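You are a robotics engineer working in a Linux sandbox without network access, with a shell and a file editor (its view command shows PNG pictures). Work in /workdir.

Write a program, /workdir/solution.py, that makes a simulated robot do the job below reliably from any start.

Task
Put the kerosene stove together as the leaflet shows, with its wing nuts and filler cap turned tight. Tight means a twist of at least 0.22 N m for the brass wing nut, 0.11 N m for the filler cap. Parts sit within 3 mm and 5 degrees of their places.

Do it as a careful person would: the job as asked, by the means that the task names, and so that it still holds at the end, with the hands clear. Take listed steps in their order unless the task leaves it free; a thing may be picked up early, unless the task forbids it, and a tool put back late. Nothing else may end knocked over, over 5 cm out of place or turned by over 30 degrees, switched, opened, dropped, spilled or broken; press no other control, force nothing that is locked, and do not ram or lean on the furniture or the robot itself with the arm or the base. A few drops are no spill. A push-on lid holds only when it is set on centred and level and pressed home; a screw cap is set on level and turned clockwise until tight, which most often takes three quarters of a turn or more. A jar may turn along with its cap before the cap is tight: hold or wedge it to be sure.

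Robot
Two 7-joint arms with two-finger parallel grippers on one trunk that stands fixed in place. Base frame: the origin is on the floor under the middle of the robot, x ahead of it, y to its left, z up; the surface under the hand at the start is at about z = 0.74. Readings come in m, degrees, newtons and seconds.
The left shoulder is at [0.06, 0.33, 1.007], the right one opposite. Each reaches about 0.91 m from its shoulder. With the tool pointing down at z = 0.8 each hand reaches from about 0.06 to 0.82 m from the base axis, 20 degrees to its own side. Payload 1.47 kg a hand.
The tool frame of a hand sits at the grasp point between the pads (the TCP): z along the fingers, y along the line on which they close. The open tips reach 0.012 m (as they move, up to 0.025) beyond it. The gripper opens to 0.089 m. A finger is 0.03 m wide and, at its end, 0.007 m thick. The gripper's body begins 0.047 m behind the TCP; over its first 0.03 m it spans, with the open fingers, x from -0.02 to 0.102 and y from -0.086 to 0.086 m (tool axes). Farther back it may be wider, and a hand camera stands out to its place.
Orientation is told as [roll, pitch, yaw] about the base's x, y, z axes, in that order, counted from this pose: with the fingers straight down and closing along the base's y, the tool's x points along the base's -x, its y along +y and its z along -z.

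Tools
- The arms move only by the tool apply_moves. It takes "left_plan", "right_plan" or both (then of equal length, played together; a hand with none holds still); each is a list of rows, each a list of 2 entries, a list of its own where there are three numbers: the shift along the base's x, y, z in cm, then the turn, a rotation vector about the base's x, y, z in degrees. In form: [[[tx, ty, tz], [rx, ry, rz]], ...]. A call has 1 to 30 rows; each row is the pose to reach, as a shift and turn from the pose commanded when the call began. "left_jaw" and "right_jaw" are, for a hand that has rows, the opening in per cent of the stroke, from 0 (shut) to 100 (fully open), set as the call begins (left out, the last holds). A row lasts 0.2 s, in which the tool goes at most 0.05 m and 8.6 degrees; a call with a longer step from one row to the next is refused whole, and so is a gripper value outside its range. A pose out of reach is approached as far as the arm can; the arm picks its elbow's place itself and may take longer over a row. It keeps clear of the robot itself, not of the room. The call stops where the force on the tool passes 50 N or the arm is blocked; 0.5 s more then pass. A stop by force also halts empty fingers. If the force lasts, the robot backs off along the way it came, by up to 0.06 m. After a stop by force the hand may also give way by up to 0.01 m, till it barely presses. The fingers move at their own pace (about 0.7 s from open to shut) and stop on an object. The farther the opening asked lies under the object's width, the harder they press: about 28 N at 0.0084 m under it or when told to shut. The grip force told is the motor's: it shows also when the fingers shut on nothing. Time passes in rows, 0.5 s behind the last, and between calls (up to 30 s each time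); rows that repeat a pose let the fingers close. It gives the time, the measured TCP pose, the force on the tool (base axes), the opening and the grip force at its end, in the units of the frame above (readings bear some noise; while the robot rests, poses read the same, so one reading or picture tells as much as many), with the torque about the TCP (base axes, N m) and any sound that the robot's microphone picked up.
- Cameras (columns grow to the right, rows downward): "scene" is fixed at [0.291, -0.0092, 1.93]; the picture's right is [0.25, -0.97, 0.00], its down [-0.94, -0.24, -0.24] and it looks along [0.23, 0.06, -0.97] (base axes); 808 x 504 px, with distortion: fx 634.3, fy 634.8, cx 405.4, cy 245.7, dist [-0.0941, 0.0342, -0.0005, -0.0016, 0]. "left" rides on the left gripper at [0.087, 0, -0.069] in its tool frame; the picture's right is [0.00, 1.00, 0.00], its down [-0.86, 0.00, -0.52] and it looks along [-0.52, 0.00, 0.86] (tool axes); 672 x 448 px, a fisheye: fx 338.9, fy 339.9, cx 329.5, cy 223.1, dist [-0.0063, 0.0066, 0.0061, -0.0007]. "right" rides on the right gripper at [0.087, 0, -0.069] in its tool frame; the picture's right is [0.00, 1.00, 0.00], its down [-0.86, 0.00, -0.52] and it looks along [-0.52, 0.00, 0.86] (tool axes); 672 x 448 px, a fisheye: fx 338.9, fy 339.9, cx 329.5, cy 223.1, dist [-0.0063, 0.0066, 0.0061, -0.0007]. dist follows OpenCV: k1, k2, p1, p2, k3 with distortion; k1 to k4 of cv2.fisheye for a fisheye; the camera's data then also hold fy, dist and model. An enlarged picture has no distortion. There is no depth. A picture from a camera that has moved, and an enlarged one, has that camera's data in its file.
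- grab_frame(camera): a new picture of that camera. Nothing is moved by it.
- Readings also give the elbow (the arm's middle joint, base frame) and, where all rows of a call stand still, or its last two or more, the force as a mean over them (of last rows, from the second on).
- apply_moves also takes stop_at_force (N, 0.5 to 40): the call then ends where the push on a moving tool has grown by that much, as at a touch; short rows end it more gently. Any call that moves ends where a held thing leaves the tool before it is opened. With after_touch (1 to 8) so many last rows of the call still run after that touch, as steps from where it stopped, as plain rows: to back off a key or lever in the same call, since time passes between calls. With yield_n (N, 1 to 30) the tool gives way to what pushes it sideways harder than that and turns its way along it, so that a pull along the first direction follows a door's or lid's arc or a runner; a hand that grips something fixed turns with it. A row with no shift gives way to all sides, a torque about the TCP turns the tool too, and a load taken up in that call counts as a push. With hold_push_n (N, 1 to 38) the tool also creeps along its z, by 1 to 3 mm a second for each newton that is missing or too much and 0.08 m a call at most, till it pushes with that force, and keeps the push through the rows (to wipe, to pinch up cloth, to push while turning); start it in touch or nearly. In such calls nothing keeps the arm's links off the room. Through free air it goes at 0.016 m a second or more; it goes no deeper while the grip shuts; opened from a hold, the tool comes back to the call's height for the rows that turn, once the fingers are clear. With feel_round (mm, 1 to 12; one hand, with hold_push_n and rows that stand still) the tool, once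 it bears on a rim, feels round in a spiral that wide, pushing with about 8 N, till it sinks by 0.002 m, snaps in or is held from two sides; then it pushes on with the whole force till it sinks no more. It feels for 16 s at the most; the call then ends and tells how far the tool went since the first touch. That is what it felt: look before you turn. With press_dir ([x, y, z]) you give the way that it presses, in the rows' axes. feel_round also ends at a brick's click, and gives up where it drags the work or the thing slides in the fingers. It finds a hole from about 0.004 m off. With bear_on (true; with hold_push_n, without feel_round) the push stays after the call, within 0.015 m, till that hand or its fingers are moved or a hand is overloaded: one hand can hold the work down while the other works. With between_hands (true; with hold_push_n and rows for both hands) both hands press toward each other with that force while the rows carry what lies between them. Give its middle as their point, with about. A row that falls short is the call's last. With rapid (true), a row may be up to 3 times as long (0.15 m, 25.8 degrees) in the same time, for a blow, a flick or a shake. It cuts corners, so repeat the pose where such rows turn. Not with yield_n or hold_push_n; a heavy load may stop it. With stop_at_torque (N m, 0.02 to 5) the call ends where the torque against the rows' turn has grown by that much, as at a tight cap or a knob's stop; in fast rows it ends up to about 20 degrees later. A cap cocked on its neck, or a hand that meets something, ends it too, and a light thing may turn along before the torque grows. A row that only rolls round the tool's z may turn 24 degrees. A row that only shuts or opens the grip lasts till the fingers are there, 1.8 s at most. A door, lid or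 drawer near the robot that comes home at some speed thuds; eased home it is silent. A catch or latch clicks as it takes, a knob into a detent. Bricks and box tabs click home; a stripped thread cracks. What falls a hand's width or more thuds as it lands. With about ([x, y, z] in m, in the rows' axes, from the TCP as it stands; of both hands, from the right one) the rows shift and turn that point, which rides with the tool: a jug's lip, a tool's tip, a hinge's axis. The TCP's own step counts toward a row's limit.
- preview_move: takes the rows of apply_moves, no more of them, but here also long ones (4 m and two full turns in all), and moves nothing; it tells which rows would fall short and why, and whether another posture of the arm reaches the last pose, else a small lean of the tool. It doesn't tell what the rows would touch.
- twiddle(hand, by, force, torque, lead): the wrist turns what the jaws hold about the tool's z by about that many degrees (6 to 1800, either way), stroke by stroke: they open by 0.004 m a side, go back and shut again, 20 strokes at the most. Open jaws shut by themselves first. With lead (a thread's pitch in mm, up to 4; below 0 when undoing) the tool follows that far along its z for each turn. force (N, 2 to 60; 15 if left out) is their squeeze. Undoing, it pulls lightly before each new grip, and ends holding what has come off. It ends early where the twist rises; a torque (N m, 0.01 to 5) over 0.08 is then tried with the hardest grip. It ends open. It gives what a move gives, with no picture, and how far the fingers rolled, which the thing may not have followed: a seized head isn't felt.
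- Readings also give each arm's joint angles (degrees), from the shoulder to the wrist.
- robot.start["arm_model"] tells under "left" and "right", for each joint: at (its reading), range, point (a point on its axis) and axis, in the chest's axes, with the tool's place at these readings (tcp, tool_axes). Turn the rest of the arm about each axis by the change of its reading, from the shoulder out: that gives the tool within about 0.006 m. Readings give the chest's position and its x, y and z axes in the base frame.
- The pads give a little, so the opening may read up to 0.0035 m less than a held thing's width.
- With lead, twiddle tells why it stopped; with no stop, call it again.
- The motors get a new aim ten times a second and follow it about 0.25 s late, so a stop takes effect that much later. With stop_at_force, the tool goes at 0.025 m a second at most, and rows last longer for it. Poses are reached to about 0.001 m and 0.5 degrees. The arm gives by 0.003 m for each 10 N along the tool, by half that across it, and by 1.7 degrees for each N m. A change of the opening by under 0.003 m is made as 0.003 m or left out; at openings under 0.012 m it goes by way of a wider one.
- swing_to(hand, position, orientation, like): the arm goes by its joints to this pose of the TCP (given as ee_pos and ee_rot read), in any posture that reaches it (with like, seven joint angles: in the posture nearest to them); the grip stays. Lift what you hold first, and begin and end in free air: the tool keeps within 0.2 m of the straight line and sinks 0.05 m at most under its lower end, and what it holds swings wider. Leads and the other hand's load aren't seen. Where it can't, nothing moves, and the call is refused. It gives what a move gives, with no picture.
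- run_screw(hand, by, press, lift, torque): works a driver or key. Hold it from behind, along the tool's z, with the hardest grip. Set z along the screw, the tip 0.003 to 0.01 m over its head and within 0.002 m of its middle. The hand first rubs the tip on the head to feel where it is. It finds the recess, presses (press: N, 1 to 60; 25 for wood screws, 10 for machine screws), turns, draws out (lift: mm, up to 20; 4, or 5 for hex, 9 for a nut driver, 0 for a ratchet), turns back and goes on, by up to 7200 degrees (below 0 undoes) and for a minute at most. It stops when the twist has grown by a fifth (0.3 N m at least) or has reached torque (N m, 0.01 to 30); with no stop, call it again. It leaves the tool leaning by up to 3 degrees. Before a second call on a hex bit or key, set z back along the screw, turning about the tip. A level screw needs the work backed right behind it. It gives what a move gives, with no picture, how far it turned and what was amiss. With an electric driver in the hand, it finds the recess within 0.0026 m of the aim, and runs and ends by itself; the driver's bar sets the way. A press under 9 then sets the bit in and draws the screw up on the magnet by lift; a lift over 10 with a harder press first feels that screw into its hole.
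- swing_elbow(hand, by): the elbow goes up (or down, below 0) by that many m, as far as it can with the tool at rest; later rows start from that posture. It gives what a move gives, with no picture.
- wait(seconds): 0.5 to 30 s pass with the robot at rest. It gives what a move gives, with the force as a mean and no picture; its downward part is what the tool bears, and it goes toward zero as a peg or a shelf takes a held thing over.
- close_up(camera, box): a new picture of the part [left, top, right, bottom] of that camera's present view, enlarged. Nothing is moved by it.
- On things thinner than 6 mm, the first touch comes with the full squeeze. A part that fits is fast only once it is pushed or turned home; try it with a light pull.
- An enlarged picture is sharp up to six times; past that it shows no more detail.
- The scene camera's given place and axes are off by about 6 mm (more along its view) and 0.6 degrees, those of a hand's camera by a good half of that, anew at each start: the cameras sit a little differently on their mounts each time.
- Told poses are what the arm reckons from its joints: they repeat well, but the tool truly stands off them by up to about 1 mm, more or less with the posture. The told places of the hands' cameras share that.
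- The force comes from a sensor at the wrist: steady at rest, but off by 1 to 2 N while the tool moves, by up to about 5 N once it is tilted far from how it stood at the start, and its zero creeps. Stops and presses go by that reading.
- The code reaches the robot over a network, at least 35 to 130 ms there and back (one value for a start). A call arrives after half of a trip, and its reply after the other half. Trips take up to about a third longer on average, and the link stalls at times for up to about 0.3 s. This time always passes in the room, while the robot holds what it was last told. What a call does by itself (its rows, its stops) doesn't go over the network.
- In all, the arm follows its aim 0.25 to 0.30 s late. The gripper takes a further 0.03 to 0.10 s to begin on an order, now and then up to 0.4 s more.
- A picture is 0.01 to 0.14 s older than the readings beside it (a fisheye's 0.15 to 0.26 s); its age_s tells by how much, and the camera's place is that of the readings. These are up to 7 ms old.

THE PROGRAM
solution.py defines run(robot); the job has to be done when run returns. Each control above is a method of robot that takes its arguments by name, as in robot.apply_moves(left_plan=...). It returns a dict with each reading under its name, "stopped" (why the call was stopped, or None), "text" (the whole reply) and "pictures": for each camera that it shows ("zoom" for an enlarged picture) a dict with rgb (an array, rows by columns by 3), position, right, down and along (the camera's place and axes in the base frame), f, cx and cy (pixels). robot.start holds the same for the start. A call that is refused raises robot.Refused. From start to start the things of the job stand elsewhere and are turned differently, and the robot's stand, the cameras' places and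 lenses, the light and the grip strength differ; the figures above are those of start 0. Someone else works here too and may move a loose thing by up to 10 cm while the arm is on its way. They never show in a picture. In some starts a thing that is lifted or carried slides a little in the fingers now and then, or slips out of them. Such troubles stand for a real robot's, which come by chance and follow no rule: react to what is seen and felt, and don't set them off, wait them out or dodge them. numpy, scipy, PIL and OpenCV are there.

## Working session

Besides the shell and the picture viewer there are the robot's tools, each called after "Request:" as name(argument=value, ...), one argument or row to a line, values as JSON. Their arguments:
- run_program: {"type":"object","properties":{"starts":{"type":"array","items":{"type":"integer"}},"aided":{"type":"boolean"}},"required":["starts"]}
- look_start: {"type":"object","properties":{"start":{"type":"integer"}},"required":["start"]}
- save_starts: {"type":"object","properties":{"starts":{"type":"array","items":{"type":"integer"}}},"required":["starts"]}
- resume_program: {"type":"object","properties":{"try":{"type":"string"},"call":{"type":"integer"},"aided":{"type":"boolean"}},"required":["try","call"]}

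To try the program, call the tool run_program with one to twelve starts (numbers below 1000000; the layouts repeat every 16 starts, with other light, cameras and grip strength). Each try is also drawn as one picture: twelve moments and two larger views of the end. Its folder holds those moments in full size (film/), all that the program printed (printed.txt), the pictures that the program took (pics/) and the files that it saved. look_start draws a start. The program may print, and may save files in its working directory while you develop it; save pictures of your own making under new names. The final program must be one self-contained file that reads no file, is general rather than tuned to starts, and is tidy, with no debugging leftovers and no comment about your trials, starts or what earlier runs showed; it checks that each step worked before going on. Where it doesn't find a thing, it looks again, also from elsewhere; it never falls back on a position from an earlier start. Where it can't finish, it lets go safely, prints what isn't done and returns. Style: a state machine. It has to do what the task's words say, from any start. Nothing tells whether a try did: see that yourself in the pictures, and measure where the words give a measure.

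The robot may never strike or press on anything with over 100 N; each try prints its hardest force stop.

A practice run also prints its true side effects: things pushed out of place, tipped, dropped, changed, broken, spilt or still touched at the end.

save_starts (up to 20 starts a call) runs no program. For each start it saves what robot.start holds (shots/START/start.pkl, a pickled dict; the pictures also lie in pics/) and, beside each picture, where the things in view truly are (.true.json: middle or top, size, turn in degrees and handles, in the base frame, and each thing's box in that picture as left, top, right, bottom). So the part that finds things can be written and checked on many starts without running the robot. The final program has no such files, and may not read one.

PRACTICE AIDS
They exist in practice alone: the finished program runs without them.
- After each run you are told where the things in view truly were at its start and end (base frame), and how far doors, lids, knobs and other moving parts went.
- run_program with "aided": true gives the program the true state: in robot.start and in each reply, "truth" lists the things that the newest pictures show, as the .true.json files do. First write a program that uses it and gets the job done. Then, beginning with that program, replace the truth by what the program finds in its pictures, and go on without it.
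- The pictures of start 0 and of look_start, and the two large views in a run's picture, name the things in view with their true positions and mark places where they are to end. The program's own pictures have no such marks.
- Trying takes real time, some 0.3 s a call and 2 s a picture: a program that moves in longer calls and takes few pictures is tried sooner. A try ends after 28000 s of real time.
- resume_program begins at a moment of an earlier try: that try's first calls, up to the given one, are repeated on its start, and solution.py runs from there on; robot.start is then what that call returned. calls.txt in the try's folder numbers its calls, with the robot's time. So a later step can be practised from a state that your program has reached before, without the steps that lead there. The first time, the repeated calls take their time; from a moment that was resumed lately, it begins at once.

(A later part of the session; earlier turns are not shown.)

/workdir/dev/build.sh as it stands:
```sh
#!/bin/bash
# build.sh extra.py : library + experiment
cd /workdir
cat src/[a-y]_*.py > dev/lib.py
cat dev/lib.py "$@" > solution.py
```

Request:
run_program(
  starts=[161,163,165,166,167,169],
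  aided=true,
)

```text
start 161: the program ran to its end; ended at 676 s after 271 calls; force stops 0; side effects: none; picture: runs/066_start161/film.png
truly, at the start (base frame, m): stove tank middle [0.411, 0.009, 0.845], turned -88.0 degrees; stove wick middle [0.299, 0.357, 0.778], turned -89.0 degrees; stove wick middle [0.299, 0.325, 0.778], turned -89.0 degrees; stove wick middle [0.299, 0.293, 0.778], turned -89.0 degrees; stove wick middle [0.3, 0.261, 0.778], turned -89.0 degrees; stove wick middle [0.3, 0.229, 0.778], turned -89.0 degrees; stove wick middle [0.3, 0.197, 0.778], turned -89.0 degrees; fuel dipstick middle [0.233, 0.414, 0.746], turned -82.0 degrees; narrow flame sleeve middle [0.406, -0.406, 0.774], turned 67.0 degrees; flame spreader middle [0.501, -0.43, 0.754], turned 51.0 degrees; wide flame sleeve middle [0.284, -0.437, 0.779], turned -92.0 degrees; stove chimney middle [0.301, -0.273, 0.782], turned -112.0 degrees; stove top plate middle [0.553, 0.31, 0.746], turned -166.0 degrees; pan ring middle [0.518, -0.229, 0.76], turned -84.0 degrees; brass wing nut middle [0.301, 0.428, 0.749], turned -2.0 degrees; brass wing nut middle [0.243, 0.109, 0.749], turned -87.0 degrees
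truly, at the end (base frame, m): stove tank middle [0.411, 0.009, 0.845], turned -88.0 degrees; stove wick middle [0.298, 0.357, 0.778], turned -89.0 degrees; stove wick middle [0.299, 0.325, 0.778], turned -89.0 degrees; stove wick middle [0.299, 0.293, 0.778], turned -89.0 degrees; stove wick middle [0.299, 0.261, 0.778], turned -89.0 degrees; stove wick middle [0.3, 0.229, 0.778], turned -89.0 degrees; stove wick middle [0.3, 0.197, 0.778], turned -89.0 degrees; fuel dipstick middle [0.233, 0.414, 0.746], turned -82.0 degrees; narrow flame sleeve middle [0.411, 0.009, 0.872], turned -21.0 degrees; flame spreader middle [0.412, 0.009, 0.912], turned 142.0 degrees; wide flame sleeve middle [0.411, 0.009, 0.877], turned 77.0 degrees; stove chimney middle [0.41, 0.009, 0.88], turned 144.0 degrees; stove top plate middle [0.411, 0.008, 0.936], turned 32.0 degrees; pan ring middle [0.408, 0.018, 0.946], turned 111.0 degrees; brass wing nut middle [0.301, 0.428, 0.749], turned -2.0 degrees; brass wing nut middle [0.243, 0.109, 0.749], turned -87.0 degrees
#191 Setback: the plate wouldn't slide (stopped in row 30 (left hand): the held thing left the tool; the commanded pose is now the measured one).
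#233 The chimney has left its place.
#249 Setback: the fingers didn't close on the pan ring as they should.
#253 The pan ring stands elsewhere now.
#271 The stove is put together.

start 163: the program ran to its end; ended at 659 s after 284 calls; force stops 0; side effects: none; picture: runs/066_start163/film.png
truly, at the start (base frame, m): stove tank middle [0.725, 0.15, 0.845], turned -90.0 degrees; stove wick middle [0.571, 0.518, 0.778], turned -80.0 degrees; stove wick middle [0.577, 0.487, 0.778], turned -80.0 degrees; stove wick middle [0.583, 0.455, 0.778], turned -80.0 degrees; stove wick middle [0.588, 0.424, 0.778], turned -80.0 degrees; stove wick middle [0.594, 0.392, 0.778], turned -80.0 degrees; stove wick middle [0.6, 0.361, 0.778], turned -80.0 degrees; fuel dipstick middle [0.707, 0.34, 0.746], turned -172.0 degrees; narrow flame sleeve middle [0.627, -0.342, 0.774], turned 107.0 degrees; flame spreader middle [0.779, -0.343, 0.754], turned 126.0 degrees; wide flame sleeve middle [0.614, -0.222, 0.779], turned 15.0 degrees; stove chimney middle [0.607, -0.067, 0.782], turned -82.0 degrees; stove top plate middle [0.787, 0.519, 0.746], turned -178.0 degrees; pan ring middle [0.814, -0.117, 0.76], turned -94.0 degrees; brass wing nut middle [0.84, 0.329, 0.749], turned -114.0 degrees; brass wing nut middle [0.558, 0.276, 0.749], turned -145.0 degrees
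truly, at the end (base frame, m): stove tank middle [0.6, 0.154, 0.845], turned -89.0 degrees; stove wick middle [0.573, 0.518, 0.778], turned -83.0 degrees; stove wick middle [0.579, 0.486, 0.778], turned -78.0 degrees; stove wick middle [0.586, 0.455, 0.778], turned -77.0 degrees; stove wick middle [0.593, 0.424, 0.778], turned -79.0 degrees; stove wick middle [0.598, 0.393, 0.778], turned -79.0 degrees; stove wick middle [0.606, 0.362, 0.778], turned -94.0 degrees; fuel dipstick middle [0.707, 0.34, 0.746], turned -172.0 degrees; narrow flame sleeve middle [0.6, 0.155, 0.872], turned -117.0 degrees; flame spreader middle [0.6, 0.155, 0.912], turned 142.0 degrees; wide flame sleeve middle [0.6, 0.155, 0.877], turned 117.0 degrees; stove chimney middle [0.6, 0.154, 0.88], turned -52.0 degrees; stove top plate middle [0.601, 0.154, 0.936], turned -90.0 degrees; pan ring middle [0.608, 0.149, 0.946], turned -35.0 degrees; brass wing nut middle [0.84, 0.329, 0.749], turned -114.0 degrees; brass wing nut middle [0.703, -0.34, 0.749], turned 180.0 degrees
#284 The stove is put together.

start 165: the program ran to its end; ended at 561 s after 229 calls; force stops 0; side effects: none; picture: runs/066_start165/film.png
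truly, at the start (base frame, m): stove tank middle [0.482, 0.057, 0.845], turned -90.0 degrees; stove wick middle [0.335, 0.479, 0.778], turned -82.0 degrees; stove wick middle [0.34, 0.448, 0.778], turned -82.0 degrees; stove wick middle [0.344, 0.416, 0.778], turned -82.0 degrees; stove wick middle [0.348, 0.384, 0.778], turned -82.0 degrees; stove wick middle [0.353, 0.353, 0.778], turned -82.0 degrees; stove wick middle [0.357, 0.321, 0.778], turned -82.0 degrees; fuel dipstick middle [0.324, 0.311, 0.746], turned -170.0 degrees; narrow flame sleeve middle [0.439, -0.412, 0.774], turned -22.0 degrees; flame spreader middle [0.544, -0.424, 0.754], turned 110.0 degrees; wide flame sleeve middle [0.324, -0.384, 0.779], turned -16.0 degrees; stove chimney middle [0.342, -0.165, 0.782], turned -92.0 degrees; stove top plate middle [0.551, 0.331, 0.746], turned 93.0 degrees; pan ring middle [0.548, -0.226, 0.76], turned -102.0 degrees; brass wing nut middle [0.283, 0.193, 0.749], turned -19.0 degrees; brass wing nut middle [0.318, -0.029, 0.749], turned 110.0 degrees
truly, at the end (base frame, m): stove tank middle [0.482, 0.057, 0.845], turned -90.0 degrees; stove wick middle [0.335, 0.479, 0.778], turned -82.0 degrees; stove wick middle [0.339, 0.448, 0.778], turned -82.0 degrees; stove wick middle [0.344, 0.416, 0.778], turned -82.0 degrees; stove wick middle [0.348, 0.384, 0.778], turned -82.0 degrees; stove wick middle [0.353, 0.353, 0.778], turned -82.0 degrees; stove wick middle [0.357, 0.321, 0.778], turned -82.0 degrees; fuel dipstick middle [0.324, 0.311, 0.746], turned -170.0 degrees; narrow flame sleeve middle [0.483, 0.057, 0.872], turned -67.0 degrees; flame spreader middle [0.483, 0.057, 0.912], turned 139.0 degrees; wide flame sleeve middle [0.483,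 0.057, 0.877], turned 179.0 degrees; stove chimney middle [0.482, 0.057, 0.88], turned 43.0 degrees; stove top plate middle [0.483, 0.058, 0.936], turned 30.0 degrees; pan ring middle [0.481, 0.067, 0.946], turned 108.0 degrees; brass wing nut middle [0.283, 0.193, 0.749], turned -19.0 degrees; brass wing nut middle [0.298, -0.117, 0.749], turned -180.0 degrees
#156 Setback: the fingers didn't close on the nut as they should.
#163 The nut stands elsewhere now.
#197 The chimney has left its place.
#229 The stove is put together.

start 166: the program ran to its end; ended at 527 s after 223 calls; force stops 0; side effects: none; picture: runs/066_start166/film.png
truly, at the start (base frame, m): stove tank middle [0.59, 0.128, 0.845], turned -90.0 degrees; stove wick middle [0.426, 0.47, 0.778], turned -94.0 degrees; stove wick middle [0.423, 0.438, 0.778], turned -94.0 degrees; stove wick middle [0.421, 0.406, 0.778], turned -94.0 degrees; stove wick middle [0.418, 0.374, 0.778], turned -94.0 degrees; stove wick middle [0.416, 0.342, 0.778], turned -94.0 degrees; stove wick middle [0.413, 0.31, 0.778], turned -94.0 degrees; fuel dipstick middle [0.455, 0.434, 0.746], turned 164.0 degrees; narrow flame sleeve middle [0.543, -0.365, 0.774], turned -111.0 degrees; flame spreader middle [0.698, -0.393, 0.754], turned -163.0 degrees; wide flame sleeve middle [0.464, -0.256, 0.779], turned -78.0 degrees; stove chimney middle [0.432, -0.109, 0.782], turned -85.0 degrees; stove top plate middle [0.66, 0.447, 0.746], turned -114.0 degrees; pan ring middle [0.656, -0.182, 0.76], turned -101.0 degrees; brass wing nut middle [0.41, 0.198, 0.749], turned -52.0 degrees; brass wing nut middle [0.39, 0.122, 0.749], turned 37.0 degrees
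truly, at the end (base frame, m): stove tank middle [0.59, 0.128, 0.845], turned -90.0 degrees; stove wick middle [0.426, 0.47, 0.778], turned -94.0 degrees; stove wick middle [0.423, 0.438, 0.778], turned -94.0 degrees; stove wick middle [0.421, 0.406, 0.778], turned -94.0 degrees; stove wick middle [0.418, 0.374, 0.778], turned -94.0 degrees; stove wick middle [0.416, 0.342, 0.778], turned -94.0 degrees; stove wick middle [0.413, 0.31, 0.778], turned -94.0 degrees; fuel dipstick middle [0.455, 0.434, 0.746], turned 164.0 degrees; narrow flame sleeve middle [0.591, 0.129, 0.872], turned 24.0 degrees; flame spreader middle [0.591, 0.128, 0.912], turned -28.0 degrees; wide flame sleeve middle [0.59, 0.129, 0.877], turned -108.0 degrees; stove chimney middle [0.59, 0.128, 0.88], turned 5.0 degrees; stove top plate middle [0.59, 0.127, 0.936], turned -90.0 degrees; pan ring middle [0.597, 0.131, 0.946], turned 36.0 degrees; brass wing nut middle [0.41, 0.198, 0.749], turned -52.0 degrees; brass wing nut middle [0.396, -0.093, 0.749], turned 0.0 degrees
#194 The chimney has left its place.
#223 The stove is put together.

start 167: the program ran to its end; ended at 571 s after 249 calls; force stops 0; side effects: none; picture: runs/066_start167/film.png
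truly, at the start (base frame, m): stove tank middle [0.625, 0.05, 0.845], turned -90.0 degrees; stove wick middle [0.503, 0.401, 0.778], turned -91.0 degrees; stove wick middle [0.502, 0.369, 0.778], turned -91.0 degrees; stove wick middle [0.502, 0.337, 0.778], turned -91.0 degrees; stove wick middle [0.501, 0.305, 0.778], turned -91.0 degrees; stove wick middle [0.5, 0.273, 0.778], turned -91.0 degrees; stove wick middle [0.499, 0.241, 0.778], turned -91.0 degrees; fuel dipstick middle [0.424, 0.472, 0.746], turned -138.0 degrees; narrow flame sleeve middle [0.773, -0.458, 0.774], turned 50.0 degrees; flame spreader middle [0.593, -0.445, 0.754], turned -96.0 degrees; wide flame sleeve middle [0.515, -0.323, 0.779], turned 160.0 degrees; stove chimney middle [0.503, -0.15, 0.782], turned -90.0 degrees; stove top plate middle [0.698, 0.352, 0.746], turned 163.0 degrees; pan ring middle [0.705, -0.215, 0.76], turned -80.0 degrees; brass wing nut middle [0.428, 0.177, 0.749], turned 95.0 degrees; brass wing nut middle [0.473, 0.127, 0.749], turned -39.0 degrees
truly, at the end (base frame, m): stove tank middle [0.568, 0.047, 0.845], turned -84.0 degrees; stove wick middle [0.503, 0.401, 0.778], turned -91.0 degrees; stove wick middle [0.502, 0.369, 0.778], turned -91.0 degrees; stove wick middle [0.502, 0.337, 0.778], turned -91.0 degrees; stove wick middle [0.501, 0.305, 0.778], turned -91.0 degrees; stove wick middle [0.5, 0.273, 0.778], turned -91.0 degrees; stove wick middle [0.499, 0.241, 0.778], turned -91.0 degrees; fuel dipstick middle [0.424, 0.472, 0.746], turned -138.0 degrees; narrow flame sleeve middle [0.568, 0.047, 0.872], turned 27.0 degrees; flame spreader middle [0.567, 0.047, 0.912], turned 60.0 degrees; wide flame sleeve middle [0.568, 0.048, 0.877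], turned -74.0 degrees; stove chimney middle [0.568, 0.047, 0.88], turned -40.0 degrees; stove top plate middle [0.569, 0.046, 0.936], turned -84.0 degrees; pan ring middle [0.568, 0.037, 0.946], turned -101.0 degrees; brass wing nut middle [0.428, 0.177, 0.749], turned 95.0 degrees; brass wing nut middle [0.432, -0.105, 0.749], turned -60.0 degrees
#249 The stove is put together.

start 169: the program ran to its end; ended at 518 s after 227 calls; force stops 0; side effects: none; picture: runs/066_start169/film.png
truly, at the start (base frame, m): stove tank middle [0.575, 0.2, 0.845], turned -90.0 degrees; stove wick middle [0.405, 0.577, 0.778], turned -86.0 degrees; stove wick middle [0.408, 0.545, 0.778], turned -86.0 degrees; stove wick middle [0.41, 0.513, 0.778], turned -86.0 degrees; stove wick middle [0.412, 0.481, 0.778], turned -86.0 degrees; stove wick middle [0.414, 0.449, 0.778], turned -86.0 degrees; stove wick middle [0.416, 0.417, 0.778], turned -86.0 degrees; fuel dipstick middle [0.477, 0.528, 0.746], turned 81.0 degrees; narrow flame sleeve middle [0.517, -0.27, 0.774], turned 130.0 degrees; flame spreader middle [0.645, -0.268, 0.754], turned 37.0 degrees; wide flame sleeve middle [0.398, -0.212, 0.779], turned 161.0 degrees; stove chimney middle [0.457, -0.006, 0.782], turned -85.0 degrees; stove top plate middle [0.68, 0.49, 0.746], turned -25.0 degrees; pan ring middle [0.65, -0.073, 0.76], turned -80.0 degrees; brass wing nut middle [0.419, 0.255, 0.749], turned 142.0 degrees; brass wing nut middle [0.498, -0.201, 0.749], turned 154.0 degrees
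truly, at the end (base frame, m): stove tank middle [0.575, 0.2, 0.845], turned -90.0 degrees; stove wick middle [0.406, 0.577, 0.778], turned -87.0 degrees; stove wick middle [0.408, 0.545, 0.778], turned -87.0 degrees; stove wick middle [0.41, 0.513, 0.778], turned -87.0 degrees; stove wick middle [0.412, 0.481, 0.778], turned -87.0 degrees; stove wick middle [0.414, 0.449, 0.778], turned -87.0 degrees; stove wick middle [0.417, 0.418, 0.778], turned -87.0 degrees; fuel dipstick middle [0.477, 0.528, 0.746], turned 81.0 degrees; narrow flame sleeve middle [0.575, 0.2, 0.872], turned 70.0 degrees; flame spreader middle [0.575, 0.2, 0.912], turned -157.0 degrees; wide flame sleeve middle [0.576, 0.2, 0.877], turned -78.0 degrees; stove chimney middle [0.575, 0.2, 0.88], turned 83.0 degrees; stove top plate middle [0.576, 0.201, 0.936], turned 150.0 degrees; pan ring middle [0.573, 0.194, 0.946], turned -107.0 degrees; brass wing nut middle [0.384, -0.005, 0.749], turned 61.0 degrees; brass wing nut middle [0.498, -0.201, 0.749], turned 154.0 degrees
#178 Setback: the left hand was stopped while lining up.
#202 The chimney has left its place.
#227 The stove is put together.
```

```bash
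cd /workdir/runs; for s in 161 163 165 166 167 169; do echo "== $s"; f=066_start$s/log.txt; a=$(grep -n -m1 "== inspect" $f | cut -d: -f1); head -$a $f | grep TRUE | tail -1; tail -n +$a $f | awk '/== fetch pan ring/{exit} /find_riding|TRUE|force=4/{print}' | sed 's/ | q.*//' | cut -c1-135; done; echo; grep -B8 -A22 "stopped while lining up" 066_start169/log.txt | sed 's/ | q.*//' | cut -c1-140 | head -14
```

```text
== 161
   TRUE [('wide flam', [0.411, 0.009, 0.877], 0), ('stove chi', [0.418, 0.006, 0.884], 4)]
  fit find_riding chimney M(0.33,104) d8.1,-2.3,3.3 r0.1,-4.2,-0.0 s1.6
  best_fit find_riding chimney M(0.67,192) d1.6,-2.6,5.7 r0.0,6.0,0.0 s0.1
#236 t596 l23 force=4 P369.1,21.4,947.1 R-0.1,0.0,164.9 F0.4,0.1,-0.2 T-0.02,0.06,-0.02 w0.0/17 
   TRUE [('wide flam', [0.411, 0.009, 0.877], 0), ('stove chi', [0.41, 0.009, 0.88], 0)]
  fit find_riding chimney M(0.62,229) d-1.1,1.3,0.7 r1.1,-0.1,-0.0 s0.1
  best_fit find_riding chimney M(0.29,85) d2.2,6.4,4.5 r-3.6,1.2,-0.0 s1.1
== 163
   TRUE [('wide flam', [0.6, 0.155, 0.877], 0), ('stove chi', [0.6, 0.154, 0.88], 0)]
  fit find_riding chimney M(0.63,230) d-0.2,0.1,-0.2 r-0.1,0.0,0.0 s0.2
  best_fit find_riding chimney M(0.34,92) d-1.1,3.9,6.3 r-3.7,-2.6,0.0 s0.8
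== 165
   TRUE [('wide flam', [0.483, 0.057, 0.877], 0), ('stove chi', [0.488, 0.052, 0.884], 4)]
  fit find_riding chimney M(0.17,51) d4.1,-4.3,1.6 r-0.7,-0.8,0.0 s1.5
  best_fit find_riding chimney M(0.85,268) d4.0,-2.7,5.5 r2.9,2.9,-0.0 s0.2
#200 t495 l23 force=4 P448.4,84.2,946.7 R0.2,0.0,140.5 F0.3,-0.6,-0.3 T0.07,0.04,-0.03 w0.0/20 
   TRUE [('wide flam', [0.483, 0.057, 0.877], 0), ('stove chi', [0.482, 0.057, 0.88], 0)]
  fit find_riding chimney M(0.92,341) d-0.4,0.8,0.6 r0.0,-0.0,-0.0 s-0.3
  best_fit find_riding chimney M(0.34,100) d-3.7,0.0,5.7 r-1.5,-4.0,-0.0 s0.6
== 166
   TRUE [('wide flam', [0.59, 0.129, 0.877], 0), ('stove chi', [0.586, 0.137, 0.885], 5)]
  fit find_riding chimney M(0.19,62) d-1.0,4.1,1.4 r1.4,-0.2,-0.0 s1.4
  best_fit find_riding chimney M(0.84,228) d-3.1,5.0,4.4 r-4.0,-2.1,-0.0 s0.9
#197 t468 l23 force=4 P612.1,91.5,947.0 R0.0,0.1,119.8 F0.2,-0.3,0.1 T0.04,0.03,-0.01 w0.0/20 
   TRUE [('wide flam', [0.59, 0.129, 0.877], 0), ('stove chi', [0.59, 0.128, 0.88], 0)]
  fit find_riding chimney M(0.83,299) d-0.1,-0.3,0.7 r0.2,-0.0,-0.0 s-0.4
  best_fit find_riding chimney M(0.28,69) d-1.7,0.9,4.8 r-3.8,-1.4,-0.0 s1.3
== 167
   TRUE [('wide flam', [0.568, 0.048, 0.877], 0), ('stove chi', [0.568, 0.047, 0.88], 0)]
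  fit find_riding chimney M(0.81,312) d-0.8,0.6,-0.4 r-0.1,0.3,-0.0 s0.1
  best_fit find_riding chimney M(0.31,91) d-0.5,-3.8,6.1 r2.5,-4.2,-0.1 s0.7
== 169
   TRUE [('wide flam', [0.576, 0.2, 0.877], 0), ('stove chi', [0.584, 0.199, 0.885], 5)]
  fit find_riding chimney M(0.16,52) d3.6,-1.0,-1.3 r-1.6,-1.1,-0.0 s0.6
  best_fit find_riding chimney M(0.83,203) d6.3,-1.3,5.4 r0.6,4.6,0.0 s0.7
#205 t476 l23 force=4 P531.7,207.1,946.7 R-0.8,-0.1,171.2 F0.0,-0.3,0.4 T0.04,0.01,0.00 w0.0/23 
   TRUE [('wide flam', [0.576, 0.2, 0.877], 0), ('stove chi', [0.575, 0.2, 0.88], 0)]
  fit find_riding chimney M(0.86,332) d-0.9,-0.7,0.6 r-0.1,0.1,0.0 s-0.4
  best_fit find_riding chimney M(0.33,91) d-1.2,-3.0,5.7 r3.5,-3.9,-0.0 s0.1

#171 t418 l7 force=4 P642.3,256.0,964.5 R-14.8,0.7,130.1 F-3.5,-0.1,-1.6 T-0.02,0.04,-0.31 w58.9/28 
#172 t419 l2 force=4 P642.5,256.2,960.4 R-14.4,0.8,130.1 F-3.7,0.3,0.4 T-0.18,0.29,-0.28 w58.9/28 
#173 t420 l2  P641.7,255.7,975.0 R-15.2,0.7,130.4 F-3.9,-0.7,-4.1 T0.21,-0.22,-0.08 w58.9/28 
#174 t421 l1 force=4 P641.7,255.7,975.3 R-15.2,0.7,130.4 F-2.5,-2.1,-3.6 T0.20,-0.16,-0.07 w58.9/28 
#175 t423 l7 force=4 P641.9,255.8,965.2 R-14.7,0.9,130.4 F-2.2,-2.0,-1.4 T-0.05,0.04,-0.05 w58.9/28 
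#176 t424 l2 force=4 P641.9,256.4,963.0 R-14.2,1.1,130.4 F-0.4,-0.8,-1.3 T0.01,-0.05,0.05 w58.3/28 the force on the tool chan
#177 t425 l1  P641.3,256.1,975.5 R-15.1,0.9,130.4 F-1.6,-1.1,-2.8 T0.14,-0.21,-0.04 w58.3/28 
#178 t426 l1 force=4 P641.5,255.3,976.3 R-15.5,0.6,130.3 F-1.8,-0.8,-3.1 T0.20,-0.20,0.00 w58.3/28 the force on the tool chan
>> Setback: the left hand was stopped while lining up.
== recover plate real 605
#179 t428 l5  P642.4,255.5,1036.7 R-15.6,0.8,130.6 F-0.3,0.1,-2.2 T0.11,-0.18,-0.01 w58.3/28 
== aim plate real 608
#180 t429 l3  P643.8,256.4,995.8 R-15.5,0.9,130.6 F-0.5,-0.3,-2.5 T0.18,-0.23,0.00 w58.3/28 
  fit look_at_stove tank M(0.61,181) d-1.4,-0.1,0.0 r0.0,0.0,0.4 s0.0
```

```bash
cd /workdir && dev/build.sh && cp solution.py bak/solution_067.py && cp -r src bak/src_067 && md5sum solution.py && awk 'length>120' solution.py | wc -l && diff bak/solution_060.py solution.py; df -h /workdir | tail -1
```

```text
68c369c53abb6320d851f231a465d3e0  solution.py
0
1122a1123,1132
> def find_riding(chimney, views, others):
>     """The chimney as it stands, if it has left its seat and rides on the collar with one side; or None."""
>     sides, spread = frame(yaw=np.arange(0, 360, 30)), (2 * MM, 2 * MM, 0.5 * MM, 0.7, 0.7, 0.1)
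>     poses = chimney.pose @ sides @ frame((5 * MM, 0, 4 * MM), pitch=4) @ inverse(sides)
>     seated = fit(chimney, views, others, spread, reaches=COARSE)[1]
>     pose, match = best_fit(chimney, poses, views, others, spread, None, COARSE)
>     astray = length(chimney.at(pose).top - chimney.top) > 8 * MM
>     return chimney.at(pose) if astray and match.share > max(SEEN, seated.share + 0.05) else None
> 
> 
1557a1568
>         If the wrist winds up at the same time they may throw the elbow out; an empty hand then goes by way of rest.
1562c1573,1576
<         if not arm.reaches_as_it_is(shifted(goal, z=0.1)) if arm.load else arm.twisted or arm.is_at(arm.rest_pose):
---
>         now, then = arm.joints(np.array([arm.aim, goal]))[0]
>         forward = then[1] > 0
>         awkward = arm.twisted or (now[1] > 0 and not forward and then[6] < -85)
>         if not arm.reaches_as_it_is(shifted(goal, z=0.1)) if arm.load else awkward or arm.is_at(arm.rest_pose):
1564d1577
<             forward = arm.joints(goal)[0][1] > 0
1937a1951,1952
>     INSPECT = "inspect"
>     RESEAT = "reseat"
1955a1971,1972
>         self.riding = None
>         self.inspections_left = 4
2180a2198,2199
>         if self.seats[0].kind == "pan ring" and self.inspections_left and not first:
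>             return State.INSPECT
2475a2495,2515
>     def inspect(self):
>         """Before the pan ring hides it, looks whether the chimney still sits in its place under the plate."""
>         chimney = self.bench.all("chimney")[0]
>         views = self.look_round(chimney.top, (0.22, 0.28), chimney.edges, 2)
>         self.riding = find_riding(chimney, views, self.bench.others(chimney))
>         self.inspections_left = self.inspections_left - 1 if self.riding else 0
>         return State.RESEAT if self.inspections_left else State.PLAN
> 
>     def reseat(self):
>         """Pushes the raised side of the chimney outward with the shut fingers, so that it drops over its collar."""
>         print("The chimney has left its place.")
>         middle = self.bench.tank.position
>         side = frame(middle + (0, 0, 183 * MM + fingertip(0)), yaw=bearing(middle - self.riding.top))
>         pushes = [side @ tool_pose(np.outer((26, 43), (MM, 0, 0)), yaw=yaw) for yaw in (0, 180)]
>         arm, push = max(itertools.product(self.arms, pushes), key=lambda option: option[0].room(option[1]).min())
>         self.bench.travel(arm, shifted(push[0], z=0.05), 0)
>         if self.look_at_stove(arm.look()):
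>             arm.touch(*push, step=3 * MM)
>             arm.rise(0.05)
>         return State.INSPECT
> 
2508c2548
<         left = ", ".join(seat.kind for seat in self.seats)
---
>         left = ", ".join(part.kind for part in (self.riding, *self.seats) if part)
/dev/vda        252G   13G   69G  16% /
```

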